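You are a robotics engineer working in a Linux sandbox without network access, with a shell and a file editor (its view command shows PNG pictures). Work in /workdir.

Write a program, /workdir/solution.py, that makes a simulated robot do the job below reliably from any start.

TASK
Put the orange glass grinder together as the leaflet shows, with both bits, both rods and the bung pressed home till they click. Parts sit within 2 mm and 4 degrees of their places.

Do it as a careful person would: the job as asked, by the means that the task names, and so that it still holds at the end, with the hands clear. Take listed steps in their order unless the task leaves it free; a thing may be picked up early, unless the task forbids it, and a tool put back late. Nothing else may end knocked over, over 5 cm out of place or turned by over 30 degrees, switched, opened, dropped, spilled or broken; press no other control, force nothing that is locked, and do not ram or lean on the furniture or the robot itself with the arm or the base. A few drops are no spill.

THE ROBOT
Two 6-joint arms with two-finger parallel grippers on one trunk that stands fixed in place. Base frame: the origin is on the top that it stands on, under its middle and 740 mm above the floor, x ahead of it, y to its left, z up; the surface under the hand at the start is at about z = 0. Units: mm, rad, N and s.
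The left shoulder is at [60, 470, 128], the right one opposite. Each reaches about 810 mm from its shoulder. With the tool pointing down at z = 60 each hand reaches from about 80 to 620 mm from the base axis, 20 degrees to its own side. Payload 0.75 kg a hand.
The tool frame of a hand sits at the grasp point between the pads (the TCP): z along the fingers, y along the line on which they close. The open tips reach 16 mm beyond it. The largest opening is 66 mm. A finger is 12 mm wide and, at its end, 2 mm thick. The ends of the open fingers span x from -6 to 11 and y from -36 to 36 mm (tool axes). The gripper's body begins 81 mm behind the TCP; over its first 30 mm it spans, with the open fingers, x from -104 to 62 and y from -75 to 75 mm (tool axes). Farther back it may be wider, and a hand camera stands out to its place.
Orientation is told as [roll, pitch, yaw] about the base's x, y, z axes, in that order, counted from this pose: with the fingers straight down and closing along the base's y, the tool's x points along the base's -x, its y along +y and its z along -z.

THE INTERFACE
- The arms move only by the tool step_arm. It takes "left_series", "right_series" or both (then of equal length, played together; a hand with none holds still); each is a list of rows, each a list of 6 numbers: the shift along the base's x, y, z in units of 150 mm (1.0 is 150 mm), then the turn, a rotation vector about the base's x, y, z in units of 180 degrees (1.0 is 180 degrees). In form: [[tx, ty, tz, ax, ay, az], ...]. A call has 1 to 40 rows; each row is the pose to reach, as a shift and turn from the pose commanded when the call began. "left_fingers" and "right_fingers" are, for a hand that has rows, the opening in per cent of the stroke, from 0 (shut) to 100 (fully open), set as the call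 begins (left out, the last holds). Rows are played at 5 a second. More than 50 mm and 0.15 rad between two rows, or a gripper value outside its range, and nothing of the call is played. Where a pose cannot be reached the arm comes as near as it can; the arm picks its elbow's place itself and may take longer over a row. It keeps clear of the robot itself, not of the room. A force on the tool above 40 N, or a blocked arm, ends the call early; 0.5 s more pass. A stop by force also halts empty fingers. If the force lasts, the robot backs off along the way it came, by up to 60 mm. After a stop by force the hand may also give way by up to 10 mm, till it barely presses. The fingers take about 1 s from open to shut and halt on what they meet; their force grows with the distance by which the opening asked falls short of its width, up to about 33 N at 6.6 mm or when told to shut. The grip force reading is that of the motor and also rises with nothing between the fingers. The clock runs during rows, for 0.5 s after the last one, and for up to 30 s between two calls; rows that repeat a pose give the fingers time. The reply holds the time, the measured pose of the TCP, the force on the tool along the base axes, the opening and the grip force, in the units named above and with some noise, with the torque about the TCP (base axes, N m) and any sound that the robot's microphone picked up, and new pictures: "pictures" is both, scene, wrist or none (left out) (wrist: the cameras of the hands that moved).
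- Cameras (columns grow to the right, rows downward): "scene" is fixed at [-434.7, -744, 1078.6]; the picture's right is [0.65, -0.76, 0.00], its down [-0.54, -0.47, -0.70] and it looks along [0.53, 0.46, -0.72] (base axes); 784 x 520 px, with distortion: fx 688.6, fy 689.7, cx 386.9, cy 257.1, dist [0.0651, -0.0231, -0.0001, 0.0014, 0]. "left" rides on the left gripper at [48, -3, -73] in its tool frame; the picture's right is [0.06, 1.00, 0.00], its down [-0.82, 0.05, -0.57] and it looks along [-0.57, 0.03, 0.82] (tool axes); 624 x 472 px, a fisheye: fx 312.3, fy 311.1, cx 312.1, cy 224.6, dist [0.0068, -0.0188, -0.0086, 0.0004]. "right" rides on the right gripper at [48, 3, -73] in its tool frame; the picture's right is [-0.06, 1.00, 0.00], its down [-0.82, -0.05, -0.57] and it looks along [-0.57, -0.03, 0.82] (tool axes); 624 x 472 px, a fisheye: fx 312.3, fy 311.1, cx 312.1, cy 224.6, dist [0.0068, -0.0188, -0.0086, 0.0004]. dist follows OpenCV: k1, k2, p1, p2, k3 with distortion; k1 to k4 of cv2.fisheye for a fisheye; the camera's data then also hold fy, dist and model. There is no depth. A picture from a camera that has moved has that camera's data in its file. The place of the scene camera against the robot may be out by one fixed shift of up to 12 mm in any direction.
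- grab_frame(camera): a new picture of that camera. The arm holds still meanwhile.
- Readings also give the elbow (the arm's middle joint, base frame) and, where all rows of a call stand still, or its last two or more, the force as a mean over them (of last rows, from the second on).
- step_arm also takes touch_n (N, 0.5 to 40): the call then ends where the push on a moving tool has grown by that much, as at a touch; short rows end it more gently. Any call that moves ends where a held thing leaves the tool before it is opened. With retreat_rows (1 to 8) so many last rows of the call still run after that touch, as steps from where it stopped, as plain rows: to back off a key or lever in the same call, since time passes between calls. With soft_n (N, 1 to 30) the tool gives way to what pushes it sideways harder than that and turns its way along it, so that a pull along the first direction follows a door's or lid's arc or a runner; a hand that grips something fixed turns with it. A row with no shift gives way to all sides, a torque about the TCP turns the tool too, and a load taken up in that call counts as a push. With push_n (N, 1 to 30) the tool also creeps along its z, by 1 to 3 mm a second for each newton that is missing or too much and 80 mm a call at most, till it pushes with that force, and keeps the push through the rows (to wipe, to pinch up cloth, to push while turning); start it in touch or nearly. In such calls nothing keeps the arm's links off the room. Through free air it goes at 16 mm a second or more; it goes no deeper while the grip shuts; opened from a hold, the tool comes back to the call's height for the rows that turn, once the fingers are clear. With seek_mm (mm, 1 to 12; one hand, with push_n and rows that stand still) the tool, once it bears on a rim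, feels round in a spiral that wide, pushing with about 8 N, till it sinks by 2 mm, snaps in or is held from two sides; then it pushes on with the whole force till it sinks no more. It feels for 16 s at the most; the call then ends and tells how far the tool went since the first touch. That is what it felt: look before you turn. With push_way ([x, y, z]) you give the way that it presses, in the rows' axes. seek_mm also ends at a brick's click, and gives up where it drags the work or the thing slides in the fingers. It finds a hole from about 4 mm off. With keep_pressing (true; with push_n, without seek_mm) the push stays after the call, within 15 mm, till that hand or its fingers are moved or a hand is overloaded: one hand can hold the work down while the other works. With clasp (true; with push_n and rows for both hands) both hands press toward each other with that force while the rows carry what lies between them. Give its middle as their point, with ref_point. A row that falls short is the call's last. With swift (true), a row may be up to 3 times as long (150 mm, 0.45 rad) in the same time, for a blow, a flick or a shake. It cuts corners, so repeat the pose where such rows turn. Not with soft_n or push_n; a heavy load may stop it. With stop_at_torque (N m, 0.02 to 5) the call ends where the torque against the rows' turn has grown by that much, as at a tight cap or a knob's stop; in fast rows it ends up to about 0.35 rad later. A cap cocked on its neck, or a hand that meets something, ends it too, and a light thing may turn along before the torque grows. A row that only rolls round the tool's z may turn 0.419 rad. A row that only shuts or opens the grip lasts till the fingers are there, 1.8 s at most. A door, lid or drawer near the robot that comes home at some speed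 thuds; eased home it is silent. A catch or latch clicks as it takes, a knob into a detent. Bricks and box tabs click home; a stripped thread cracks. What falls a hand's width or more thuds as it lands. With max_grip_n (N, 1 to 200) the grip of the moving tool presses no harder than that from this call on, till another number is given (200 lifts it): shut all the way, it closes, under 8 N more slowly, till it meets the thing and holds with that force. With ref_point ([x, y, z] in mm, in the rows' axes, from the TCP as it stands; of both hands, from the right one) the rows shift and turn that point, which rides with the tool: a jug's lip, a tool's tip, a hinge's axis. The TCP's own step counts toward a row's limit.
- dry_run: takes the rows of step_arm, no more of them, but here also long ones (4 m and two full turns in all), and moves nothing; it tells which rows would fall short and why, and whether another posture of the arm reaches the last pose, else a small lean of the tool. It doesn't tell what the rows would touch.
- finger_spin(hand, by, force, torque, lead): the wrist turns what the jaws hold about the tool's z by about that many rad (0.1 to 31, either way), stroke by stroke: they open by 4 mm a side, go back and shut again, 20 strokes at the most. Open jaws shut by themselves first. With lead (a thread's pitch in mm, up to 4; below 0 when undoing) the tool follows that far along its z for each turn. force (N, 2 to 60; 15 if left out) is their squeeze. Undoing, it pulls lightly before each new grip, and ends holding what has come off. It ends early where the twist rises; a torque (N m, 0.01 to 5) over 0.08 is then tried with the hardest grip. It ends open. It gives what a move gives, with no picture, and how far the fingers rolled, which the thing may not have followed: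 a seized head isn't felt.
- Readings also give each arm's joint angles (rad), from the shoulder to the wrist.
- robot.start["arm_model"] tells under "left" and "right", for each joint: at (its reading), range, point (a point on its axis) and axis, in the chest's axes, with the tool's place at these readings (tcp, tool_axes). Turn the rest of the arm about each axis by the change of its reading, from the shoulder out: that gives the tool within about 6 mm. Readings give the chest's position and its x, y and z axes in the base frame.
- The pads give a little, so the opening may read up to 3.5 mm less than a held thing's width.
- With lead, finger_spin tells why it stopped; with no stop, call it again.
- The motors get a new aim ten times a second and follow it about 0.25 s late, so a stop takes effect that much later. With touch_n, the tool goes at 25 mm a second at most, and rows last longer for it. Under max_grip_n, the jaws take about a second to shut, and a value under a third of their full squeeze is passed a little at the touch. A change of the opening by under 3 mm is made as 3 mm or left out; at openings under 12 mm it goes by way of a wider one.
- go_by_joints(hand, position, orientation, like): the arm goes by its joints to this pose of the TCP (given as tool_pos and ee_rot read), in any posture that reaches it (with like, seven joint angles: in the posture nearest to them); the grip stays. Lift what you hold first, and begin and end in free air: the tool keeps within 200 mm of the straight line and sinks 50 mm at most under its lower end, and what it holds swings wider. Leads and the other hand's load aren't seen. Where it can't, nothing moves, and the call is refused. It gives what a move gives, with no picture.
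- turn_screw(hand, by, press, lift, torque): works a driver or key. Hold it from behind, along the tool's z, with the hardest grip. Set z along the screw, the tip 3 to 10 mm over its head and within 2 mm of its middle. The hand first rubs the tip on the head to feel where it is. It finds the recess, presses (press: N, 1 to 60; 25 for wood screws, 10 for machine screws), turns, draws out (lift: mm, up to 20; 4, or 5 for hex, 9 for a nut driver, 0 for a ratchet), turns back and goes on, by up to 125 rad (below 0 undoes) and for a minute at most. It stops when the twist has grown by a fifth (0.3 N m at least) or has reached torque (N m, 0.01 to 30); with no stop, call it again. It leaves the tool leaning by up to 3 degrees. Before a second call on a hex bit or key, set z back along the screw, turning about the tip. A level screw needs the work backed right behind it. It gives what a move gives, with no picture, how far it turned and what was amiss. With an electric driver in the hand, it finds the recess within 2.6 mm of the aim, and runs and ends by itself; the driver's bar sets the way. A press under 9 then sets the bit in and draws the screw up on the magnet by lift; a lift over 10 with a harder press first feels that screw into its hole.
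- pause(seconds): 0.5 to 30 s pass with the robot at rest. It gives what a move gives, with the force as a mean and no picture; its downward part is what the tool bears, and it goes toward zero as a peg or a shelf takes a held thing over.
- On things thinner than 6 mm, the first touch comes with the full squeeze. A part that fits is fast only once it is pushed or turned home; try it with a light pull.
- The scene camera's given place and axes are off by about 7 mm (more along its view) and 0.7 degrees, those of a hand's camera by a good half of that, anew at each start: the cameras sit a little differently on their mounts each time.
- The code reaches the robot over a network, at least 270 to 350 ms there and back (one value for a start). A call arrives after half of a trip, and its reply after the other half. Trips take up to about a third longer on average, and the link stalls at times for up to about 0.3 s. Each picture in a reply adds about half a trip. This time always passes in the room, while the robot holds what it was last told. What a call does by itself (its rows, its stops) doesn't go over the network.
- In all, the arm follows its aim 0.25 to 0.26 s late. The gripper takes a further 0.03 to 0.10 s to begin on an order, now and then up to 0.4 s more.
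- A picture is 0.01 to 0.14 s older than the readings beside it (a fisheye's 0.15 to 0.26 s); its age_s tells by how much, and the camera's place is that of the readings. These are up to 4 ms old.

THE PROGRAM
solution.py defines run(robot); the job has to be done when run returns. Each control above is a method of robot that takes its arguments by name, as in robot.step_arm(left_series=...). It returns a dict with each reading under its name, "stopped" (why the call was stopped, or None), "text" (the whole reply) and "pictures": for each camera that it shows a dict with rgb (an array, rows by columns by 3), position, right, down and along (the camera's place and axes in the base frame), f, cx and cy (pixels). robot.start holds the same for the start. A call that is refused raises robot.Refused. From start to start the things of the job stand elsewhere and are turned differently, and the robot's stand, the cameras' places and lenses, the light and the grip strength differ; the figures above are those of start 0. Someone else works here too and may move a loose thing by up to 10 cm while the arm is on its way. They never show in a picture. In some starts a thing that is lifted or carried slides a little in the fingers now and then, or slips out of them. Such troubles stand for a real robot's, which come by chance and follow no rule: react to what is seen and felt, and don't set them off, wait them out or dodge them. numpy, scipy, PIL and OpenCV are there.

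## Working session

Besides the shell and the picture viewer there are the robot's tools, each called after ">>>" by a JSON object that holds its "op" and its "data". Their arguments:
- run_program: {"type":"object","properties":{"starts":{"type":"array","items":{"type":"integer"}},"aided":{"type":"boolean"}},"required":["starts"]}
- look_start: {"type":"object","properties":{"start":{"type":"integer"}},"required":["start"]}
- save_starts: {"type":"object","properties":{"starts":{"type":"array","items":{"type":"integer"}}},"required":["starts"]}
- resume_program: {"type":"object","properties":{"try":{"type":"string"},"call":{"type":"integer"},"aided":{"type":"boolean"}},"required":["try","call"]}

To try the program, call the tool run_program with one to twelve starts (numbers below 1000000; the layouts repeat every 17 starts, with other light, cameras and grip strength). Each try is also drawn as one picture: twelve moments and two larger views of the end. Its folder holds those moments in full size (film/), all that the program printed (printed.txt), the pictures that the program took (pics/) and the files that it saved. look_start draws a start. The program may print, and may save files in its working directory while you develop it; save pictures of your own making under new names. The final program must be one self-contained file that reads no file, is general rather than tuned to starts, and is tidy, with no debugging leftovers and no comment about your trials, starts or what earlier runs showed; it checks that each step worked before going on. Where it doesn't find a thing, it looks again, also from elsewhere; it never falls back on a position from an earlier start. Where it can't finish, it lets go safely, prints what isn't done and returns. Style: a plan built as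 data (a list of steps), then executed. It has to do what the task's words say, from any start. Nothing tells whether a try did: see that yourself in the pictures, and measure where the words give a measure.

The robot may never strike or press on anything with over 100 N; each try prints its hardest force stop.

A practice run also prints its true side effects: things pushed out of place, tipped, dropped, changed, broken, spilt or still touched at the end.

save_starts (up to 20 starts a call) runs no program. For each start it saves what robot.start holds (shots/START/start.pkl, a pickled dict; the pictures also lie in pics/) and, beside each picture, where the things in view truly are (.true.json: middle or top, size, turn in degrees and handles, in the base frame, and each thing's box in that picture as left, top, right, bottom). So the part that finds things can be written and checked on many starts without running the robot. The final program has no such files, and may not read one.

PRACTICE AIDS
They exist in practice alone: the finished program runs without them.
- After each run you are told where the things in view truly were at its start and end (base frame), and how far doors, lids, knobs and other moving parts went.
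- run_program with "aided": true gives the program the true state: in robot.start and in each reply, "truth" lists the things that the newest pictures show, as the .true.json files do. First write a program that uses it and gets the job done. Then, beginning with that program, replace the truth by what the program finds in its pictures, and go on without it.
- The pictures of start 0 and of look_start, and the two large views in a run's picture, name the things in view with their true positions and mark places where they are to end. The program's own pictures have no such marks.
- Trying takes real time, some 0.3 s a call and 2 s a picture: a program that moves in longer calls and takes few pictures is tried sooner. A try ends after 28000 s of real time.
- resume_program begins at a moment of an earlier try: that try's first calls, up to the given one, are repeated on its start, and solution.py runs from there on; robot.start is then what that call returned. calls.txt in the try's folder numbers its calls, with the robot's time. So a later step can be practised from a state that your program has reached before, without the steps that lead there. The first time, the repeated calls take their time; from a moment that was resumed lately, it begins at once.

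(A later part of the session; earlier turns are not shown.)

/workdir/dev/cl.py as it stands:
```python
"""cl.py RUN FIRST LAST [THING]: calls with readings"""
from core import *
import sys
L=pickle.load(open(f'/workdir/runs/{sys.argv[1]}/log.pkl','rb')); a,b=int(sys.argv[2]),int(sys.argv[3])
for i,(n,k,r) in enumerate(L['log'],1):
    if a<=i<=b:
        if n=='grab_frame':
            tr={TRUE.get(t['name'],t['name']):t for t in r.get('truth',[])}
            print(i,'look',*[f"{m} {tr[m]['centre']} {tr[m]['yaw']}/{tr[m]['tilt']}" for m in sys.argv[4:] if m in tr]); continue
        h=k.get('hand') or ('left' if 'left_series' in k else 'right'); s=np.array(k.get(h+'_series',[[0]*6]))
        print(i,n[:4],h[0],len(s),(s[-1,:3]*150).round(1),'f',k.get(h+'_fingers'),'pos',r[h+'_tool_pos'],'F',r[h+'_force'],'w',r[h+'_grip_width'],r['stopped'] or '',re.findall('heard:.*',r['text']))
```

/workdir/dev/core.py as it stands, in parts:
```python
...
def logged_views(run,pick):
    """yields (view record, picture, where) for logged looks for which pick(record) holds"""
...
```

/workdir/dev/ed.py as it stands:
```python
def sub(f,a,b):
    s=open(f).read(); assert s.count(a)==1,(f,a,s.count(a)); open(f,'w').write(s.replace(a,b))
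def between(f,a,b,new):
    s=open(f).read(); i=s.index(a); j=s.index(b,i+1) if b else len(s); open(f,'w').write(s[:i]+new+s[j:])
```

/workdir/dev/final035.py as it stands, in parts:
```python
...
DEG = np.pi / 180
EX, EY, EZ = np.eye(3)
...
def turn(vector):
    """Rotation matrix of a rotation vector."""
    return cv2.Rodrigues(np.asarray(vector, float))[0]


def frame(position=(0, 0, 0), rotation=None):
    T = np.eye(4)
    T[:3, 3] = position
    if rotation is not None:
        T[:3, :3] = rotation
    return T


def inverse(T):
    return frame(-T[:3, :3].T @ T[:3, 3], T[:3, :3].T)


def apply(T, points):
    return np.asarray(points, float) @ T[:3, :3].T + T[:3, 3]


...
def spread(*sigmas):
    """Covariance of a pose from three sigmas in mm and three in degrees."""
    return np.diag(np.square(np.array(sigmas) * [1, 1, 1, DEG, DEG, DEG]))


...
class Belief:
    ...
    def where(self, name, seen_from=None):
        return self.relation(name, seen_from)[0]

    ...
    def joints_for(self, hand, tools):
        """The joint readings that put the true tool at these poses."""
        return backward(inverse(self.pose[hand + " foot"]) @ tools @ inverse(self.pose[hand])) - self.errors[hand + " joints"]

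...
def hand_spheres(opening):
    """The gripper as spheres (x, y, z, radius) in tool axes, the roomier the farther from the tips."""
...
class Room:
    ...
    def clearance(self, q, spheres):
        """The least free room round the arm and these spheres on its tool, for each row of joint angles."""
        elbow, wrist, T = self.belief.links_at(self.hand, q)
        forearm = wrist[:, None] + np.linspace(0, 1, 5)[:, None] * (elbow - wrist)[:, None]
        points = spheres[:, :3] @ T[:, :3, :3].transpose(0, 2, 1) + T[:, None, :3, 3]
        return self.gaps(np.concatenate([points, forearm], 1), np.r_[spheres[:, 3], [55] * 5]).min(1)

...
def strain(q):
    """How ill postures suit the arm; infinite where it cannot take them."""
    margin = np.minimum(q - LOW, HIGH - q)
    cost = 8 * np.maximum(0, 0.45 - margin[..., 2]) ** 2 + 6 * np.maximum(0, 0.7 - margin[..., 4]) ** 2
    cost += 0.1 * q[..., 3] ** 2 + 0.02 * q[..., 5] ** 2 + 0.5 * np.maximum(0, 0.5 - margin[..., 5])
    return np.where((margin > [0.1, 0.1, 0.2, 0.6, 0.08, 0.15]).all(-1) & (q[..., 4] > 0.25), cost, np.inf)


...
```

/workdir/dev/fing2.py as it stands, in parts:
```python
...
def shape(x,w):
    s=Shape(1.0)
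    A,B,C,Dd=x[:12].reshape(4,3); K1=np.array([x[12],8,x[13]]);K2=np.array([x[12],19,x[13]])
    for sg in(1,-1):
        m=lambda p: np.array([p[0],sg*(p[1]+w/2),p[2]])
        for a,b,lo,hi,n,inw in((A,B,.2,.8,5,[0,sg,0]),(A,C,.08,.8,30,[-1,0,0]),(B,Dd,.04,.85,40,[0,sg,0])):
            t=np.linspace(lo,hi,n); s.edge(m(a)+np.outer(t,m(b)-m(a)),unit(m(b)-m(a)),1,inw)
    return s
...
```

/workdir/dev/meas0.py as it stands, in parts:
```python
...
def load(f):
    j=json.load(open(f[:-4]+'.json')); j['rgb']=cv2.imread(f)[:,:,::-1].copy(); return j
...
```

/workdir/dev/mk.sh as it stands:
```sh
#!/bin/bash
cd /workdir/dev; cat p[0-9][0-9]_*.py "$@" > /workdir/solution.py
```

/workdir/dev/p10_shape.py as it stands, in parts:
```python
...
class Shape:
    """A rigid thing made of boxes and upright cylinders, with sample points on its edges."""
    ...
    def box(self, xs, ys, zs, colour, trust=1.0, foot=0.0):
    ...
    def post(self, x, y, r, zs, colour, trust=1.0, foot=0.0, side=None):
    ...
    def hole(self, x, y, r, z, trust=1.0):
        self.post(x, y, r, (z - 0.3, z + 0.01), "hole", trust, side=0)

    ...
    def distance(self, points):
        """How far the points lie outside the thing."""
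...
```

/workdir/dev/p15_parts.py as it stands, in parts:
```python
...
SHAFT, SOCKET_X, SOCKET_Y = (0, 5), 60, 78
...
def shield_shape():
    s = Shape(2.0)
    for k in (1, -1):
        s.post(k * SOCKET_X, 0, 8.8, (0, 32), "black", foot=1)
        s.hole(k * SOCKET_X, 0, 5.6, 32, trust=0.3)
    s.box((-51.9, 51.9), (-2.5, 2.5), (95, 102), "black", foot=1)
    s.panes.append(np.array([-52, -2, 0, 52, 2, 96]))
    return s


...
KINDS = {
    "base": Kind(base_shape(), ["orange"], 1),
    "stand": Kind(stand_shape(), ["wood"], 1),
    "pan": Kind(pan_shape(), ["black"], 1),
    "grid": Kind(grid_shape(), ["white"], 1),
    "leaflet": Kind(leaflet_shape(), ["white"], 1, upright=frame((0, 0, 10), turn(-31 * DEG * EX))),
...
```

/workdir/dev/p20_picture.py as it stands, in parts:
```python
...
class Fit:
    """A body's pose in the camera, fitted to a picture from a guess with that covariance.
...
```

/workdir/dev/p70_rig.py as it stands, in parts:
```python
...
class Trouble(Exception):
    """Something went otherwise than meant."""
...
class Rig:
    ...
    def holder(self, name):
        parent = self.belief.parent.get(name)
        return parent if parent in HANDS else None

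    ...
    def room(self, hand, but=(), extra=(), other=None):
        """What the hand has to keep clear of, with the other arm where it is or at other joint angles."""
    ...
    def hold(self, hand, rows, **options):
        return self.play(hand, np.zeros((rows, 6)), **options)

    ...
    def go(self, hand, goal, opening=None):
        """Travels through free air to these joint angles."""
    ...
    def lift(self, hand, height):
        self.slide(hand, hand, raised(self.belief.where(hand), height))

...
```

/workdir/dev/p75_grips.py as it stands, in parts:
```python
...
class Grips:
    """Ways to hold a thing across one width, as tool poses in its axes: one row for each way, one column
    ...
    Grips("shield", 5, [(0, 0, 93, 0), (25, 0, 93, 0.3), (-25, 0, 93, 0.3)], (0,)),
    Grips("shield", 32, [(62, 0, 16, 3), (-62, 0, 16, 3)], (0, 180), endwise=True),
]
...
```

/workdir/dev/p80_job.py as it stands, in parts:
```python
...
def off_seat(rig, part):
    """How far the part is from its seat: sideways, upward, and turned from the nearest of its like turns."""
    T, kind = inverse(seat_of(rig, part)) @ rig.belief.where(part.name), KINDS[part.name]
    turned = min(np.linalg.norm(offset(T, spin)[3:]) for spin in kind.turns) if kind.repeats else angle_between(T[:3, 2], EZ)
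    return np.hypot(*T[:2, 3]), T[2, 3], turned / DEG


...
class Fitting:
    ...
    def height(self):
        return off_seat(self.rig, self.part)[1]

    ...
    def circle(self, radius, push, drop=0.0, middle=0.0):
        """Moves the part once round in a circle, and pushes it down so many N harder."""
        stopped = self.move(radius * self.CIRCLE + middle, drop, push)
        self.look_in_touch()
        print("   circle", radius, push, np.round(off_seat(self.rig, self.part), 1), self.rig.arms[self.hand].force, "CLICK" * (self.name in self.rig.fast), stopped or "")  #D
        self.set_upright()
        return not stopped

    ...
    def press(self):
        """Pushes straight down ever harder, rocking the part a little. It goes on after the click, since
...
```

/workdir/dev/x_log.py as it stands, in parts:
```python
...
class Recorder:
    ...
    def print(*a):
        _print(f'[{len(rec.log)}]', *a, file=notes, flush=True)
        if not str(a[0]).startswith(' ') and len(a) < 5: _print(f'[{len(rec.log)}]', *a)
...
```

```bash
cd /workdir/dev; export OMP_NUM_THREADS=1; python3 - <<'E'
from ed import *
between('p80_job.py','    def press(self):','        _, height, turned = off_seat(rig, self.part)\n        if height < 1.6','''    def press(self):
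        """Pushes straight down ever harder, rocking the part a little. It goes on for a while after the click,
        since that sets the part straight. A part that is right down has clicked, heard or not."""
        rig, lowest, hardest, after = self.rig, self.height() + 1, 0, 0
        for count in range(13):
            (_, height, turned), fast = off_seat(rig, self.part), self.name in rig.fast
            force = rig.arms[self.hand].force
            hardest = max(hardest, force[2], np.linalg.norm(force) - (2 if fast else 6))
            if fast and hardest + 3 * after > 24 and turned < 2.5 and count > 2 or not fast and height > 4 and turned > 12:
                break
            if not self.circle(1.3, 4 * (hardest < 27 and after < 4), np.clip(lowest - height, 0, 8)):
                break
            lowest, after = min(lowest, height), after + fast
''')
E
sed -n '/def press/,/draw_to_middle/p' p80_job.py
cat > x_lay.py <<'E'

_pick_up = pick_up
LAY = {"shield"}
def pick_up(rig, part):
    _pick_up(rig, part)
    if part.name in LAY:
        LAY.discard(part.name); name = part.name; hand = rig.holder(name); b = rig.belief
        rng = np.random.default_rng(int(abs(rig.robot.start["left_tool_pos"][0] * 10)))
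        spots = np.array(list(itertools.product(range(140, 461, 20), range(-400, 401, 20), [10.0])))
        free = np.min([shape.distance(apply(back, spots)) for shape, back, *_ in rig.room("left", [name]).things], 0)
        best = []
        for i in np.argsort(-np.minimum(free, 95) - 10 * rng.random(len(free)))[:25]:
            for yaw in rng.permutation(12) * 30:
                pose = frame(spots[i] * (1, 1, 0) + (0, 0, 14), turn(EZ * yaw * DEG)) @ frame((0, 45, 0), turn(EX * 32 * DEG))
                q = b.joints_for(hand, pose @ b.where(hand, name))
                if strain(q) < 2 and rig.room(hand).clearance(q[None], hand_spheres(66))[0] > 20:
                    best.append(q)
            if best: break
        rig.go(hand, best[0])
        print(f"{name}: LAID at {b.where(name)[:3, 3].round()}")
        rig.hold(hand, 5, opening=66)
        rig.lift(hand, 60)
        rig.hold(hand, 7, opening=0)
        raise Trouble("let fall")

PLAN = PLAN[-3:]
ATTEMPTS = 6
E
./mk.sh x_lay.py x_log.py
```

```text
    def press(self):
        """Pushes straight down ever harder, rocking the part a little. It goes on for a while after the click,
        since that sets the part straight. A part that is right down has clicked, heard or not."""
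        rig, lowest, hardest, after = self.rig, self.height() + 1, 0, 0
        for count in range(13):
            (_, height, turned), fast = off_seat(rig, self.part), self.name in rig.fast
            force = rig.arms[self.hand].force
            hardest = max(hardest, force[2], np.linalg.norm(force) - (2 if fast else 6))
            if fast and hardest + 3 * after > 24 and turned < 2.5 and count > 2 or not fast and height > 4 and turned > 12:
                break
            if not self.circle(1.3, 4 * (hardest < 27 and after < 4), np.clip(lowest - height, 0, 8)):
                break
            lowest, after = min(lowest, height), after + fast
        _, height, turned = off_seat(rig, self.part)
        if height < 1.6 and turned < 4:
            rig.fast.add(self.name)
        rig.ease(self.hand)
        if self.name not in rig.fast:
            rig.lift(self.hand, self.part.rims[0] + 11)
            raise Trouble("it didn't click")

    def draw_to_middle(self):
```

>>> {"op": "run_program", "data": {"starts": [1,5,7], "aided": true}}

```text
start 1: the program ran to its end; ended at 644 s after 302 calls; force stops 0; side effects: none; picture: runs/037_start1/film.png
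truly, at the start (base frame, mm): grinder motor base middle [244.0, -48.0, 63.0], turned -155.0 degrees; grinder water pan middle [117.0, 228.0, 13.0], turned -27.0 degrees; grinder work grid middle [111.0, -276.0, 12.0], turned 76.0 degrees; wick sponge middle [277.0, -201.0, 23.0], turned 143.0 degrees; splash shield middle [352.0, 343.0, 69.0], turned -71.0 degrees; large grinding bit middle [274.0, -390.0, 11.0], turned -95.0 degrees; small grinding bit middle [387.0, -225.0, 15.0], turned -29.0 degrees; filler bung middle [397.0, -46.0, 10.0], turned 143.0 degrees; shield rod middle [391.0, 229.0, 42.0], turned -71.0 degrees; shield rod middle [407.0, 182.0, 42.0], turned -71.0 degrees; draining stand middle [378.0, 267.0, 16.0], turned -71.0 degrees; grinder leaflet middle [569.0, -228.0, 133.0], turned -78.0 degrees
truly, at the end (base frame, mm): grinder motor base middle [244.0, -48.0, 63.0], turned -155.0 degrees; grinder water pan middle [117.0, 228.0, 13.0], turned -27.0 degrees; grinder work grid middle [111.0, -276.0, 12.0], turned 76.0 degrees; wick sponge middle [277.0, -201.0, 23.0], turned 143.0 degrees; splash shield middle [468.0, 395.0, 7.0], turned 148.0 degrees; large grinding bit middle [274.0, -390.0, 11.0], turned -95.0 degrees; small grinding bit middle [387.0, -225.0, 15.0], turned -29.0 degrees; filler bung middle [397.0, -46.0, 10.0], turned 143.0 degrees; shield rod middle [331.0, -94.0, 96.0], turned -156.0 degrees; shield rod middle [222.0, -144.0, 96.0], turned 139.0 degrees; draining stand middle [377.0, 269.0, 16.0], turned -71.0 degrees; grinder leaflet middle [569.0, -228.0, 133.0], turned -78.0 degrees
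[41] first rod: the fingers missed it
[189] shield: LAID at [438. 363.  11.]
[192] shield: let fall
[214] shield: the fingers missed it
[235] shield: the fingers missed it
[255] shield: the fingers missed it
[281] shield: the fingers missed it
[300] shield: the fingers missed it
[302] not done: pan, grid, bung, sponge, large bit, small bit, shield

start 5: the program ran to its end; ended at 616 s after 278 calls; force stops 0; side effects: none; picture: runs/037_start5/film.png
truly, at the start (base frame, mm): grinder motor base middle [191.0, -59.0, 63.0], turned -79.0 degrees; grinder water pan middle [137.0, 271.0, 13.0], turned -174.0 degrees; grinder work grid middle [199.0, -271.0, 12.0], turned -76.0 degrees; wick sponge middle [350.0, -232.0, 23.0], turned 84.0 degrees; splash shield middle [381.0, 346.0, 69.0], turned -109.0 degrees; large grinding bit middle [174.0, -392.0, 11.0], turned -74.0 degrees; small grinding bit middle [321.0, -285.0, 15.0], turned 98.0 degrees; filler bung middle [123.0, 90.0, 10.0], turned -45.0 degrees; shield rod middle [341.0, 233.0, 42.0], turned -109.0 degrees; shield rod middle [324.0, 185.0, 42.0], turned -109.0 degrees; grinder leaflet middle [517.0, -269.0, 133.0], turned -97.0 degrees; draining stand middle [354.0, 270.0, 16.0], turned -109.0 degrees
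truly, at the end (base frame, mm): grinder motor base middle [191.0, -59.0, 63.0], turned -79.0 degrees; grinder water pan middle [137.0, 271.0, 13.0], turned -174.0 degrees; grinder work grid middle [199.0, -271.0, 12.0], turned -76.0 degrees; wick sponge middle [350.0, -232.0, 23.0], turned 84.0 degrees; splash shield middle [428.0, 60.0, 7.0], turned -96.0 degrees; large grinding bit middle [174.0, -392.0, 11.0], turned -74.0 degrees; small grinding bit middle [321.0, -285.0, 15.0], turned 98.0 degrees; filler bung middle [123.0, 90.0, 10.0], turned -45.0 degrees; shield rod middle [257.0, 15.0, 96.0], turned -153.0 degrees; shield rod middle [279.0, -103.0, 96.0], turned -168.0 degrees; draining stand middle [351.0, 273.0, 16.0], turned -110.0 degrees; grinder leaflet middle [517.0, -269.0, 133.0], turned -97.0 degrees
[162] shield: LAID at [464.  61.  10.]
[165] shield: let fall
[186] shield: the fingers missed it
[206] shield: the fingers missed it
[232] shield: the fingers missed it
[255] shield: the fingers missed it
[276] shield: the fingers missed it
[278] not done: pan, grid, bung, sponge, large bit, small bit, shield

start 7: the program ran to its end; ended at 728 s after 321 calls; force stops 0; side effects: none; picture: runs/037_start7/film.png
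truly, at the start (base frame, mm): grinder motor base middle [291.0, -43.0, 63.0], turned -95.0 degrees; grinder water pan middle [170.0, 274.0, 13.0], turned -129.0 degrees; grinder work grid middle [199.0, -241.0, 12.0], turned -43.0 degrees; wick sponge middle [263.0, -438.0, 23.0], turned -38.0 degrees; splash shield middle [432.0, 329.0, 69.0], turned -81.0 degrees; small grinding bit middle [218.0, -418.0, 15.0], turned -119.0 degrees; filler bung middle [458.0, 41.0, 10.0], turned 0.0 degrees; shield rod middle [450.0, 210.0, 42.0], turned -81.0 degrees; shield rod middle [457.0, 161.0, 42.0], turned -81.0 degrees; draining stand middle [444.0, 250.0, 16.0], turned -81.0 degrees; grinder leaflet middle [611.0, -89.0, 133.0], turned -90.0 degrees
truly, at the end (base frame, mm): grinder motor base middle [291.0, -43.0, 63.0], turned -95.0 degrees; grinder water pan middle [170.0, 274.0, 13.0], turned -129.0 degrees; grinder work grid middle [199.0, -241.0, 12.0], turned -43.0 degrees; wick sponge middle [263.0, -438.0, 23.0], turned -38.0 degrees; splash shield middle [276.0, 402.0, 7.0], turned 92.0 degrees; large grinding bit middle [484.0, -53.0, 11.0], turned 174.0 degrees; small grinding bit middle [218.0, -418.0, 15.0], turned -119.0 degrees; filler bung middle [458.0, 41.0, 10.0], turned 0.0 degrees; shield rod middle [374.0, 11.0, 96.0], turned -149.0 degrees; shield rod middle [365.0, -109.0, 96.0], turned -139.0 degrees; draining stand middle [440.0, 252.0, 16.0], turned -82.0 degrees
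[209] shield: LAID at [237. 397.  15.]
[212] shield: let fall
[231] shield: the fingers missed it
[252] shield: the fingers missed it
[272] shield: the fingers missed it
[293] shield: the fingers missed it
[318] shield: the fingers missed it
[321] not done: pan, grid, bung, sponge, large bit, small bit, shield
```

```bash
cd /workdir/dev; export OMP_NUM_THREADS=1; sed -n '/LAID/,$p' ../runs/037_start5/notes.txt | head -20; python3 cl.py 037_start5 178 187; echo; head -12 ../runs/037_start1/notes.txt; python3 cl.py 037_start1 32 42; python3 sv.py 037_start5 170 186
```

```text
[162] shield: LAID at [464.  61.  10.]
[165] shield: let fall
[168] shield left 24.59 tilt 0 at [-62.   0.  16.] w 32 True
[175]    close left [30.47  0.67  0.73  0.19]
[184]    grasp [ 0.34 -0.28  0.07]
[186] shield: the fingers missed it
[190] shield left 24.95 tilt 0 at [-62.   0.  16.] w 32 True
[196]    close left [34.66  0.63  0.37  0.18]
[204]    grasp [0.09 0.36 0.27]
[206] shield: the fingers missed it
[209] shield left 25.37 tilt 0 at [-62.   0.  16.] w 32 True
[215]    close left [30.69  0.72 -0.6   0.3 ]
[230]    grasp [ 0.47 -2.65  0.41]
[232] shield: the fingers missed it
[235] shield left 25.67 tilt 0 at [-62.   0.  16.] w 32 True
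[241]    close left [27.53  1.23 -0.33  0.39]
[253]    grasp [ 0.59 -2.51  0.26]
[255] shield: the fingers missed it
[259] shield left 25.99 tilt 0 at [-62.   0.  16.] w 32 True
[265]    close left [33.04  0.48 -0.55  0.24]
178 step l 2 [-0.5 -0.1 -2.7] f None pos [456.3, 125.2, 31.2] F [2.6, -1.3, 4.2] w 46.6  []
179 step l 2 [-0.1 -0.4 -2.5] f None pos [456.1, 125.3, 28.1] F [2.8, -2.2, 3.2] w 46.6  []
180 step l 2 [ 0.  -0.4 -2.5] f None pos [455.9, 125.3, 25.3] F [1.1, -1.0, 3.6] w 46.6  []
181 step l 2 [ 0.2 -0.4 -2. ] f None pos [455.8, 124.9, 23.1] F [1.1, -0.4, 2.9] w 46.6  []
182 look
183 step l 2 [ 0.4 -0.2 -2.5] f None pos [456.6, 124.1, 20.9] F [-1.4, 2.4, 2.5] w 46.6  []
184 step l 2 [-0.2  0.4 -0. ] f None pos [456.3, 124.3, 20.1] F [-0.7, -0.4, 2.0] w 46.6  []
185 step l 8 [0. 0. 0.] f 0.0 pos [456.2, 124.3, 19.8] F [-4.4, 5.2, 3.1] w 35.5  []
186 step l 6 [0. 0. 0.] f 71.2121212121212 pos [456.3, 124.4, 19.7] F [2.0, -1.1, 1.4] w 46.6  []
187 step l 8 [ 2.4 -1.6 54.1] f None pos [455.3, 125.0, 49.6] F [-0.6, 1.5, -5.7] w 46.6  []

[19] first rod left -0.17 tilt -30 at [ 0.  0. 33.] w 10 False
[25]    close left [ 2.584e+01  1.860e+00 -2.000e-02  4.100e-01]
[39]    grasp [ 0.44 -3.55  0.81]
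[41] first rod: the fingers missed it
[46] first rod left 0.06 tilt -30 at [ 0.  0. 33.] w 10 False
[52]    close left [23.24  1.58  0.2   0.24]
[61]    grasp [0.51 0.21 0.56]
[72]    close first rod [22.84  0.97 -1.13  0.25]
[82]    rim 14 [0.66 1.71 0.28]
[89]    circle 1.5 1 [0.6 8.5 0.4] [ 0.6 -4.7  4.7]  
[94]    felt [0.4 1.6 0.6] [-2.9  5.8  9.5]
[96]    seen [0.5 1.9 1. ] 
32 look
33 step l 2 [-0.6 -0.  -2.6] f None pos [399.7, 171.2, 52.0] F [1.1, -2.7, 3.9] w 25.5  []
34 step l 2 [-0.8 -0.1 -1.7] f None pos [399.2, 171.9, 49.6] F [-0.9, 1.2, 1.8] w 25.5  []
35 step l 2 [-0.5 -0.6 -0. ] f None pos [398.1, 172.1, 48.2] F [2.4, -3.4, 3.0] w 25.5  []
36 step l 2 [ 0.3 -0.8  0. ] f None pos [397.7, 171.9, 47.9] F [-0.9, 2.0, 2.1] w 25.5  []
37 step l 2 [ 0.6 -0.6  0.1] f None pos [397.6, 171.8, 47.3] F [-4.7, 3.6, 2.3] w 25.5  []
38 step l 2 [ 0.7 -0.6  0.1] f None pos [398.3, 169.9, 47.4] F [-0.5, -0.4, 2.6] w 25.5  []
39 step l 2 [ 0.2  0.9 -0. ] f None pos [398.4, 170.7, 46.8] F [-1.5, 0.1, 2.2] w 25.5  []
40 step l 8 [0. 0. 0.] f 0.0 pos [399.0, 170.8, 47.2] F [0.8, 0.9, 2.1] w 14.3  []
41 step l 6 [0. 0. 0.] f 37.878787878787875 pos [398.9, 171.0, 47.1] F [-2.1, 2.9, 0.4] w 25.5  []
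42 step l 8 [ 1.8 -0.5 46.1] f None pos [398.1, 173.2, 77.7] F [-1.0, 0.9, -6.3] w 25.5  []
171 l stand 0.82 0.96 s129 x6 | shield 0.70 0.78 s104 x7 |
173 l stand 0.83 0.90 s123 x6 | shield 0.68 0.75 s116 x9 |
175 l stand 0.90 0.81 s51 x2 | shield 0.63 0.78 s102 x7 |
182 l shield 0.61 0.66 s91 x2 |
```

View /workdir/tmp/a.png

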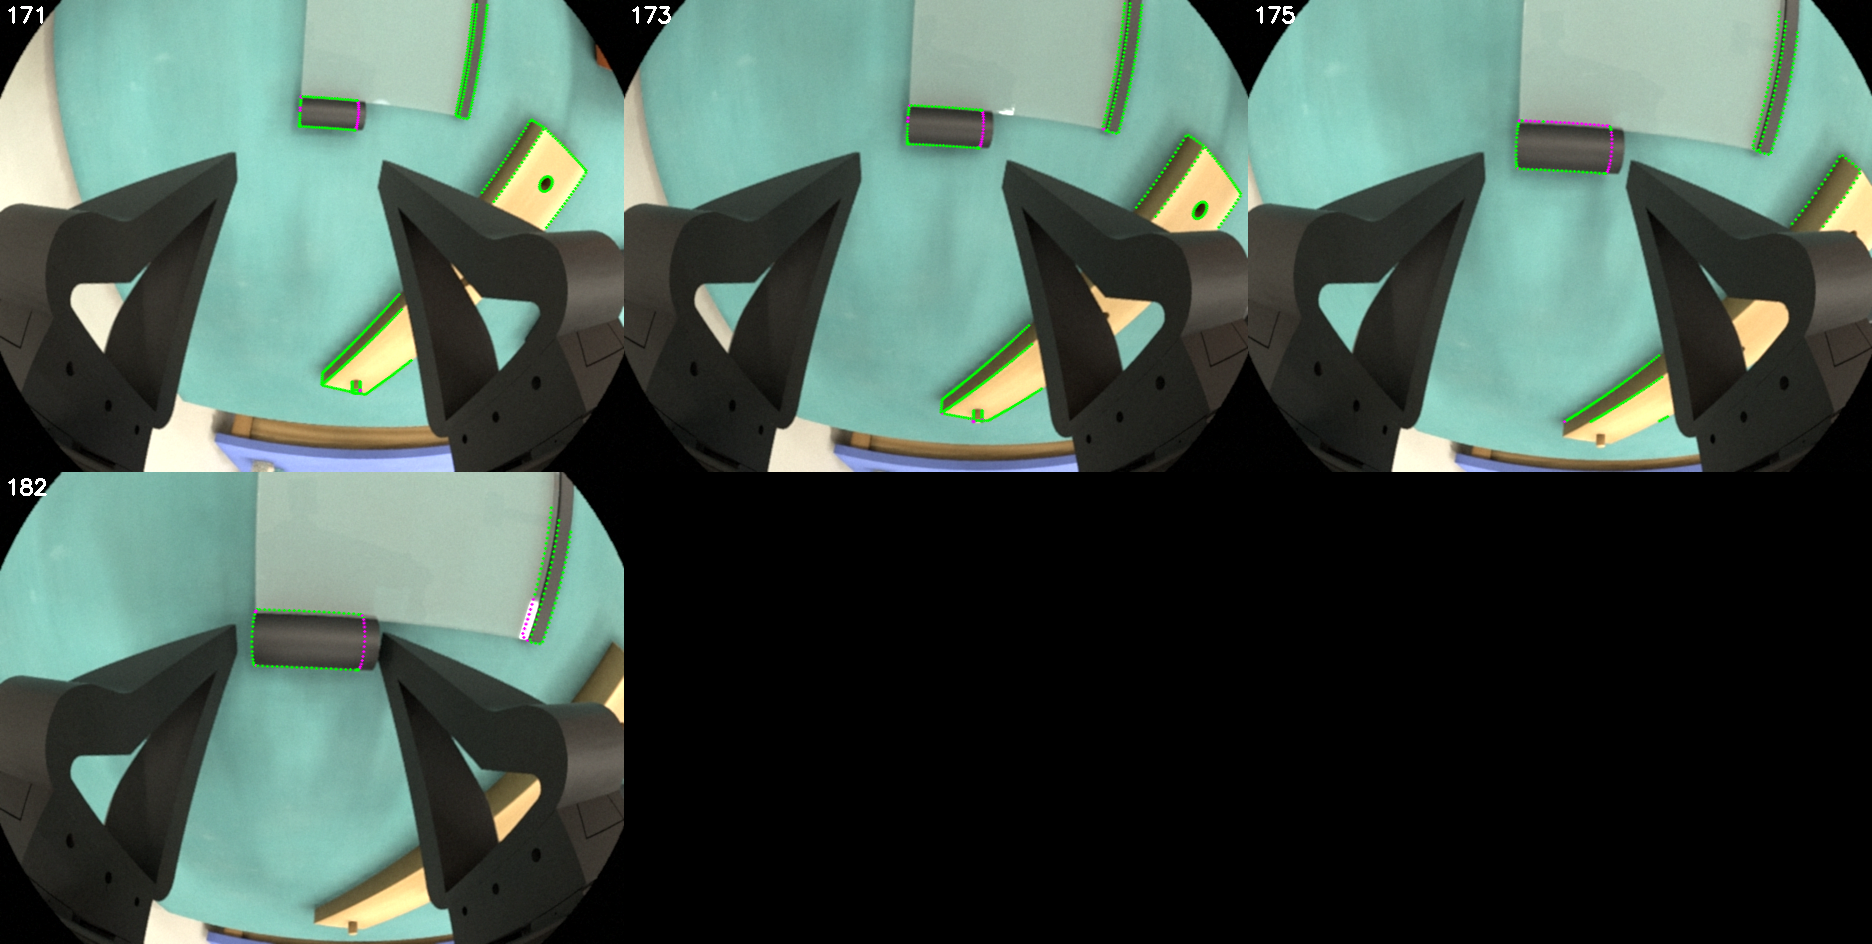

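```bash
cd /workdir/dev; export OMP_NUM_THREADS=1; cat zm.py core.py | head -80; grep -n "shield" ../runs/033_start10/notes.txt | head
```

```text
"""zm.py THING HALF RUN:CALL... : enlarged crops round a thing with the fitted edge points"""
from core import *
import sys
name,half=sys.argv[1],float(sys.argv[2]); ims=[]; cache={}
for a in sys.argv[3:]:
    run,c=a.split(':'); c=int(c)
    if run not in cache: cache={run:pickle.load(open(f'/workdir/runs/{run}/log.pkl','rb'))}
    L=cache[run]; v=[v for v in L['views'] if v['call']==c][0]; n=[n for n in v['notes'] if n['name']==name][-1]
    im=cv2.convertScaleAbs(cv2.imdecode(L['log'][c-1][2]['pictures'][v['hand']]['rgb'],1)[:,:,::-1],alpha=1.5)
    mid=(n['px'].min(0)+n['px'].max(0))/2; S=620; k=S/2/half; im=crop(im,mid,half,S)
    for p,m in zip(n['px'],n['merit']):
        q=(p-mid)*k+S/2; cv2.circle(im,(int(q[0]*8),int(q[1]*8)),12,(0,255,0) if m>.3 else (255,0,255),-1,cv2.LINE_AA,3)
    cv2.putText(im,a,(5,22),0,.6,(255,255,255),2); ims.append(im)
cv2.imwrite('/workdir/tmp/a.png',grid_(ims,3))
import glob,json,pickle,os
_d=os.path.dirname(os.path.abspath(__file__))
for _f in sorted(glob.glob(_d+'/p[0-9][0-9]_*.py')): exec(compile(open(_f).read(),_f,'exec'))
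from scipy.optimize import least_squares
np.set_printoptions(precision=2,suppress=True,linewidth=200)
R0=np.diag([-1.,1,-1])
def loadpic(f):
    j=json.load(open(f[:-4]+'.json')); j['rgb']=cv2.imread(f)[:,:,::-1].copy(); return j
def toolT(r,h): return frame(r[h+'_tool_pos'],Rotation.from_euler('xyz',r[h+'_ee_rot']).as_matrix()@R0)
def grid_(ims,n):
    ims=list(ims)
    while len(ims)%n: ims.append(ims[0]*0)
    return np.vstack([np.hstack(ims[i:i+n]) for i in range(0,len(ims),n)])
def draw(pic,fits,sc=2,alpha=1.4):
    im=cv2.resize(cv2.convertScaleAbs(pic.rgb[:,:,::-1],alpha=alpha),None,fx=sc,fy=sc,interpolation=cv2.INTER_CUBIC)
    for f in fits:
        if not hasattr(f,'each'): continue
        px=pic.project(apply(f.pose,f.outline.points))
        for p,m in zip(px,f.each):
            q=(p+.5)*sc-.5
            cv2.circle(im,(int(q[0]*8),int(q[1]*8)),8,(0,255,0) if m>.3 else (255,0,255),-1,cv2.LINE_AA,3)
    return im
def gn(res,v,iters=3,h=1e-4,c=2.0):
    v=np.array(v,float)
    for _ in range(iters):
        r=res(v); J=np.array([(res(v+h*e)-r)/h for e in np.eye(len(v))]).T
        for k in range(3):
            rr=r if k==0 else r+J@d
            w=1/(1+(rr/c)**2) if c else np.ones(len(r))
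            H=(J.T*w)@J; d=-np.linalg.solve(H,J.T@(w*r))
        v=v+d
    return v,res(v),np.linalg.inv(H)

def loadlog(d):
    L=pickle.load(open(f'/workdir/runs/{d}/log.pkl','rb'))
    for e in L['log']:
        if 'pic' in e: e['pic']['rgb']=cv2.imdecode(e['pic']['rgb'],1)
    return L
def crop(im,px,half,size=240):
    M=np.array([[size/2/half,0,size/2-px[0]*size/2/half],[0,size/2/half,size/2-px[1]*size/2/half]])
    return cv2.warpAffine(im,M,(size,size),flags=cv2.INTER_CUBIC)
class Done(BaseException): pass
class Replay:
    class Refused(Exception): pass
    def __init__(s,run,upto=10**9):
        s.L=pickle.load(open(f'/workdir/runs/{run}/log.pkl','rb')); s.start=s.unpack(s.L['start']); s.log=[]; s.upto=upto; s.strict=True
    def unpack(s,r): return {**r,'pictures':{k:{**d,'rgb':cv2.imdecode(d['rgb'],1)} for k,d in r['pictures'].items()}}
    def __getattr__(s,name):
        def call(**k):
            if len(s.log)>=min(s.upto,len(s.L['log'])): raise Done()
            n,k0,r=s.L['log'][len(s.log)]
            if n!=name or set(k)!=set(k0):
                print('diverged at',len(s.log)+1,name,n); raise Done()
            s.log.append(0); return s.unpack(r)
        return call
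def relook(run,rig=None,upto=10**9):
    """yields (call, rig, hand) for each picture of a run, with the arms' readings kept up"""
    R=Replay(run); rig=Rig(R)
    for i,(n,k,r) in enumerate(R.L['log']):
        if i>=upto: break
        if n=='grab_frame':
            R.log=[0]*i; yield i+1,rig,k['camera']
        else:
            a=rig.arms[k.get('hand') or ('left' if 'left_series' in k else 'right')]; a.read(r); rig.belief.track(a)
def logged_views(run,pick):
    """yields (view record, picture, where) for logged looks for which pick(record) holds"""
173:[665] shield left 0.01 tilt -22 at [ 0.  0. 93.] False
176:[690]    close shield [14.8   0.58  5.25  0.68]
```

```bash
cd /workdir/dev; export OMP_NUM_THREADS=1; sed -n '80,120p' core.py; python3 - <<'E'
from core import *
L=pickle.load(open('/workdir/runs/033_start10/log.pkl','rb'))
print([v['call'] for v in L['views'] if any(n['name']=='shield' and n['px'] is not None for n in v['notes'])])
E
python3 zm.py shield 130 033_start10:665 037_start5:168 037_start5:182
```

```text
TRUE={'grinder motor base':'base','grinder water pan':'pan','grinder work grid':'grid','wick sponge':'sponge','large grinding bit':'large bit','small grinding bit':'small bit','filler bung':'bung','draining stand':'stand','grinder leaflet':'leaflet'}
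def layouts():
    out=[]
    for l in open('/workdir/tmp/truth.txt'):
        if l[0]!=' ': out.append({}); continue
        m=re.match(r' +([a-z ]+) (\(.*\)) (\[.*\]) (\S+) (\S+)',l)
        if m[1] in TRUE: out[-1][TRUE[m[1]]]=(eval(m[2]),float(m[4]),float(m[5]))
    return out
def fake_rig(k):
    class R: start=pickle.load(open(f'/workdir/shots/{k}/start.pkl','rb'))
    rig=Rig(R); b=rig.belief
    for n,(c,yaw,tilt) in layouts()[k].items():
        rest=KINDS[n].rests[0 if not tilt else 1 if tilt<60 else 2]
        T=frame(rotation=turn(EZ*yaw*DEG))@rest
        if n=='leaflet': T=frame((c[0],c[1],0))@T@frame(); T[:2,3]-=apply(frame(rotation=turn(EZ*yaw*DEG)),(0,90,0))[:2]
        else: T[:2,3]+=np.array(c[:2])-apply(T,KINDS[n].middle)[:2]
        b.place(n,T,None,spread(1,1,1,1,1,1))
    for n,s in ON_STAND.items(): b.place(n,frame(s),'stand',spread(1,1,1,1,1,1))
    for a in rig.arms.values(): a.joints=PARKED.copy(); b.track(a)
    return rig
def case_view(k,drop=()):
    p=Picture({**k['data'],'rgb':cv2.imdecode(k['data']['rgb'],1)},k['gain']); p.clear=cv2.imdecode(k['clear'],0)
    b=Belief([])
    for n,T in k['W'].items():
        if n not in drop and n not in HANDS: b.place(n,T,None,spread(1,1,1.5,.3,.3,.3) if 'camera' in n else spread(.3,.3,.3,.1,.1,.1))
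    return View(b,k['hand'],p)
[665, 667, 669, 671, 678, 683, 685, 686, 688, 690, 695, 707, 720, 723, 725]
```

View /workdir/tmp/a.png

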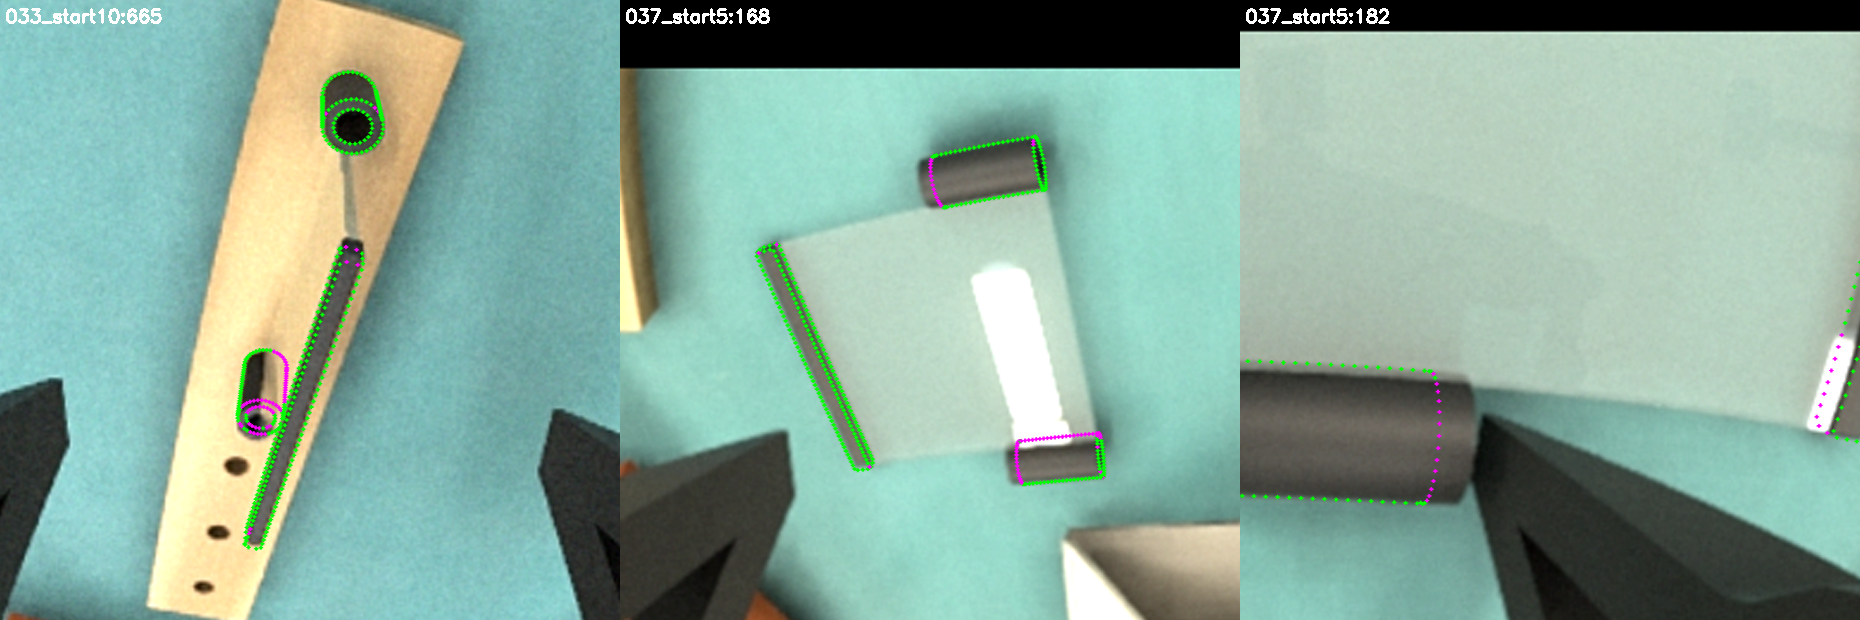

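```bash
cd /workdir/dev; export OMP_NUM_THREADS=1; sed -n '/^def logged_views/,/^TRUE/p' core.py; cat > t_shield.py <<'E'
from core import *
import sys
def mk(top=36,lo=0,r=8.8,hole=5.6,bar=(95,102),w=51.9):
    s = Shape(2.0)
    for k in (1, -1):
        s.post(k * SOCKET_X, 0, r, (lo, top), "black", foot=1)
        s.hole(k * SOCKET_X, 0, hole, top, trust=0.3)
    s.box((-w, w), (-2.5, 2.5), bar, "black", foot=1)
    s.panes.append(np.array([-52, -2, 0, 52, 2, 96]))
    return s
cases=[]
for run in ['033_start10','033_start11','033_start8','037_start5','037_start7']:
    for i,(v,p,W) in enumerate(logged_views(run,lambda v:any(n['name']=='shield' and n['ok'] for n in v['notes']))):
        if i%2: continue
        n=[n for n in v['notes'] if n['name']=='shield'][-1]; cam=inverse(W[v['hand']+' camera'])
        others=[(KINDS[k].shape,cam@W[k]) for k in W if k in KINDS and k!='shield']
        cases.append(('lying' if W['shield'][2,2]<.5 else 'held' if v['held'] else 'stand' if W['shield'][2,3]<40 else 'seated',p,n['pose'],others,v['hand'] if v['held'] else None))
print(collections.Counter(c[0] for c in cases))
for kw in [dict(top=32),dict(top=34),dict(top=35),dict(top=36),dict(top=37),dict(r=9),dict(r=8.5),dict(bar=(96,102)),dict(bar=(94,100)),dict(bar=(97,103)),dict(w=52.5),dict(hole=5.3),dict(hole=6)]:
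    s=mk(**kw); out=collections.defaultdict(list)
    for kind,p,T,others,par in cases:
        out[kind].append(Fit(p,s,T,spread(1.5,1.5,1.5,1,1,1),others,par).score)
    print(kw,{k:round(float(np.mean(v)),3) for k,v in out.items()},flush=True)
E
python3 t_shield.py
```

```text
def logged_views(run,pick):
    """yields (view record, picture, where) for logged looks for which pick(record) holds"""
    L=pickle.load(open(f'/workdir/runs/{run}/log.pkl','rb')); table={h:[] for h in HANDS}; opening={h:66 for h in HANDS}; views={v['call']:v for v in L['views']}
    for i,(n,k,r) in enumerate(L['log'],1):
        for h in HANDS: opening[h]=r.get(h+'_grip_width',opening[h])
        if i in views:
            v=views[i]; h=v['hand']
            if len(table[h])<4 or (v['notes'] and pick(v)):
                d=r['pictures'][h]; d={**d,'rgb':cv2.imdecode(d['rgb'],1)}
                if len(table[h])<4:
                    rgb=d['rgb'].astype(float).reshape(-1,3)[::7]; table[h].append(rgb[(rgb[:,1]>1.2*rgb[:,0]+3)&(rgb[:,2]>1.15*rgb[:,0])])
                if v['notes'] and pick(v):
                    p=Picture(d,COLOURS['table'][:3]/np.median(np.vstack(table[h]),0)); W=v['notes'][-1]['where']
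                    mask_fingers(p,inverse(W[h])@W[h+' camera'],next(g.width for g in GRIPS if g.name==v['held']) if v['held'] else opening[h])
                    yield v,p,W
TRUE={'grinder motor base':'base','grinder water pan':'pan','grinder work grid':'grid','wick sponge':'sponge','large grinding bit':'large bit','small grinding bit':'small bit','filler bung':'bung','draining stand':'stand','grinder leaflet':'leaflet'}
Counter({'lying': 26, 'held': 22, 'stand': 15, 'seated': 2})
{'top': 32} {'stand': 0.697, 'held': 0.682, 'seated': 0.626, 'lying': 0.603}
{'top': 34} {'stand': 0.713, 'held': 0.695, 'seated': 0.65, 'lying': 0.611}
{'top': 35} {'stand': 0.726, 'held': 0.699, 'seated': 0.667, 'lying': 0.626}
{'top': 36} {'stand': 0.733, 'held': 0.719, 'seated': 0.675, 'lying': 0.667}
{'top': 37} {'stand': 0.729, 'held': 0.711, 'seated': 0.676, 'lying': 0.659}
{'r': 9} {'stand': 0.723, 'held': 0.716, 'seated': 0.675, 'lying': 0.634}
{'r': 8.5} {'stand': 0.727, 'held': 0.716, 'seated': 0.667, 'lying': 0.681}
{'bar': (96, 102)} {'stand': 0.728, 'held': 0.718, 'seated': 0.63, 'lying': 0.625}
{'bar': (94, 100)} {'stand': 0.724, 'held': 0.721, 'seated': 0.633, 'lying': 0.621}
{'bar': (97, 103)} {'stand': 0.722, 'held': 0.717, 'seated': 0.626, 'lying': 0.614}
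{'w': 52.5} {'stand': 0.73, 'held': 0.722, 'seated': 0.672, 'lying': 0.657}
{'hole': 5.3} {'stand': 0.736, 'held': 0.723, 'seated': 0.675, 'lying': 0.667}
{'hole': 6} {'stand': 0.727, 'held': 0.723, 'seated': 0.673, 'lying': 0.667}
```

```bash
cd /workdir/dev; export OMP_NUM_THREADS=1; python3 - <<'E'
from ed import *
sub('p15_parts.py','''8.8, (0, 32), "black", foot=1)
        s.hole(k * SOCKET_X, 0, 5.6, 32, trust=0.3)''','''8.7, (0, 36), "black", foot=1)
        s.hole(k * SOCKET_X, 0, 5.4, 36, trust=0.3)''')
sub('p75_grips.py','Grips("shield", 32, [(62, 0, 16, 3), (-62, 0, 16, 3)]','Grips("shield", 36, [(62, 0, 18, 3), (-62, 0, 18, 3)]')
E
./mk.sh x_lay.py x_log.py
```

```text
(no output)
```

>>> {"op": "run_program", "data": {"starts": [1,5,7], "aided": true}}

```text
start 1: the program ran to its end; ended at 603 s after 305 calls; force stops 0; side effects: none; picture: runs/038_start1/film.png
truly, at the start (base frame, mm): grinder motor base middle [244.0, -48.0, 63.0], turned -155.0 degrees; grinder water pan middle [117.0, 228.0, 13.0], turned -27.0 degrees; grinder work grid middle [111.0, -276.0, 12.0], turned 76.0 degrees; wick sponge middle [277.0, -201.0, 23.0], turned 143.0 degrees; splash shield middle [352.0, 343.0, 69.0], turned -71.0 degrees; large grinding bit middle [274.0, -390.0, 11.0], turned -95.0 degrees; small grinding bit middle [387.0, -225.0, 15.0], turned -29.0 degrees; filler bung middle [397.0, -46.0, 10.0], turned 143.0 degrees; shield rod middle [391.0, 229.0, 42.0], turned -71.0 degrees; shield rod middle [407.0, 182.0, 42.0], turned -71.0 degrees; draining stand middle [378.0, 267.0, 16.0], turned -71.0 degrees; grinder leaflet middle [569.0, -228.0, 133.0], turned -78.0 degrees
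truly, at the end (base frame, mm): grinder motor base middle [244.0, -48.0, 63.0], turned -155.0 degrees; grinder water pan middle [117.0, 228.0, 13.0], turned -27.0 degrees; grinder work grid middle [111.0, -276.0, 12.0], turned 76.0 degrees; wick sponge middle [277.0, -201.0, 23.0], turned 143.0 degrees; splash shield middle [276.0, -119.0, 133.0], turned -156.0 degrees; large grinding bit middle [274.0, -390.0, 11.0], turned -95.0 degrees; small grinding bit middle [387.0, -225.0, 15.0], turned -29.0 degrees; filler bung middle [397.0, -46.0, 10.0], turned 143.0 degrees; shield rod middle [331.0, -94.0, 96.0], turned -157.0 degrees; shield rod middle [222.0, -144.0, 96.0], turned -157.0 degrees; draining stand middle [375.0, 269.0, 16.0], turned -72.0 degrees; grinder leaflet middle [569.0, -228.0, 133.0], turned -78.0 degrees
[220] shield: LAID at [438. 363.  12.]
[223] shield: let fall
[305] not done: pan, grid, bung, sponge, large bit, small bit

start 5: the program ran to its end; ended at 533 s after 259 calls; force stops 0; side effects: none; picture: runs/038_start5/film.png
truly, at the start (base frame, mm): grinder motor base middle [191.0, -59.0, 63.0], turned -79.0 degrees; grinder water pan middle [137.0, 271.0, 13.0], turned -174.0 degrees; grinder work grid middle [199.0, -271.0, 12.0], turned -76.0 degrees; wick sponge middle [350.0, -232.0, 23.0], turned 84.0 degrees; splash shield middle [381.0, 346.0, 69.0], turned -109.0 degrees; large grinding bit middle [174.0, -392.0, 11.0], turned -74.0 degrees; small grinding bit middle [321.0, -285.0, 15.0], turned 98.0 degrees; filler bung middle [123.0, 90.0, 10.0], turned -45.0 degrees; shield rod middle [341.0, 233.0, 42.0], turned -109.0 degrees; shield rod middle [324.0, 185.0, 42.0], turned -109.0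 degrees; grinder leaflet middle [517.0, -269.0, 133.0], turned -97.0 degrees; draining stand middle [354.0, 270.0, 16.0], turned -109.0 degrees
truly, at the end (base frame, mm): grinder motor base middle [191.0, -59.0, 63.0], turned -79.0 degrees; grinder water pan middle [137.0, 271.0, 13.0], turned -174.0 degrees; grinder work grid middle [199.0, -271.0, 12.0], turned -76.0 degrees; wick sponge middle [350.0, -232.0, 23.0], turned 84.0 degrees; splash shield middle [268.0, -44.0, 133.0], turned -79.0 degrees; large grinding bit middle [174.0, -392.0, 11.0], turned -74.0 degrees; small grinding bit middle [321.0, -285.0, 15.0], turned 98.0 degrees; filler bung middle [123.0, 90.0, 10.0], turned -45.0 degrees; shield rod middle [257.0, 15.0, 96.0], turned -163.0 degrees; shield rod middle [279.0, -103.0, 96.0], turned -168.0 degrees; draining stand middle [351.0, 272.0, 16.0], turned -110.0 degrees; grinder leaflet middle [517.0, -269.0, 133.0], turned -97.0 degrees
[169] shield: LAID at [463.  60.  11.]
[172] shield: let fall
[259] not done: pan, grid, bung, sponge, large bit, small bit

start 7: the program ran to its end; ended at 610 s after 294 calls; force stops 0; side effects: none; picture: runs/038_start7/film.png
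truly, at the start (base frame, mm): grinder motor base middle [291.0, -43.0, 63.0], turned -95.0 degrees; grinder water pan middle [170.0, 274.0, 13.0], turned -129.0 degrees; grinder work grid middle [199.0, -241.0, 12.0], turned -43.0 degrees; wick sponge middle [263.0, -438.0, 23.0], turned -38.0 degrees; splash shield middle [432.0, 329.0, 69.0], turned -81.0 degrees; small grinding bit middle [218.0, -418.0, 15.0], turned -119.0 degrees; filler bung middle [458.0, 41.0, 10.0], turned 0.0 degrees; shield rod middle [450.0, 210.0, 42.0], turned -81.0 degrees; shield rod middle [457.0, 161.0, 42.0], turned -81.0 degrees; draining stand middle [444.0, 250.0, 16.0], turned -81.0 degrees; grinder leaflet middle [611.0, -89.0, 133.0], turned -90.0 degrees
truly, at the end (base frame, mm): grinder motor base middle [291.0, -43.0, 63.0], turned -94.0 degrees; grinder water pan middle [170.0, 274.0, 13.0], turned -129.0 degrees; grinder work grid middle [199.0, -241.0, 12.0], turned -43.0 degrees; wick sponge middle [263.0, -438.0, 23.0], turned -38.0 degrees; splash shield middle [369.0, -48.0, 133.0], turned 85.0 degrees; large grinding bit middle [484.0, -53.0, 11.0], turned 174.0 degrees; small grinding bit middle [218.0, -418.0, 15.0], turned -119.0 degrees; filler bung middle [458.0, 41.0, 10.0], turned 0.0 degrees; shield rod middle [374.0, 11.0, 96.0], turned -141.0 degrees; shield rod middle [365.0, -109.0, 96.0], turned -142.0 degrees; draining stand middle [440.0, 252.0, 16.0], turned -82.0 degrees
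[196] shield: LAID at [237. 396.  13.]
[199] shield: let fall
[294] not done: pan, grid, bung, sponge, large bit, small bit
```

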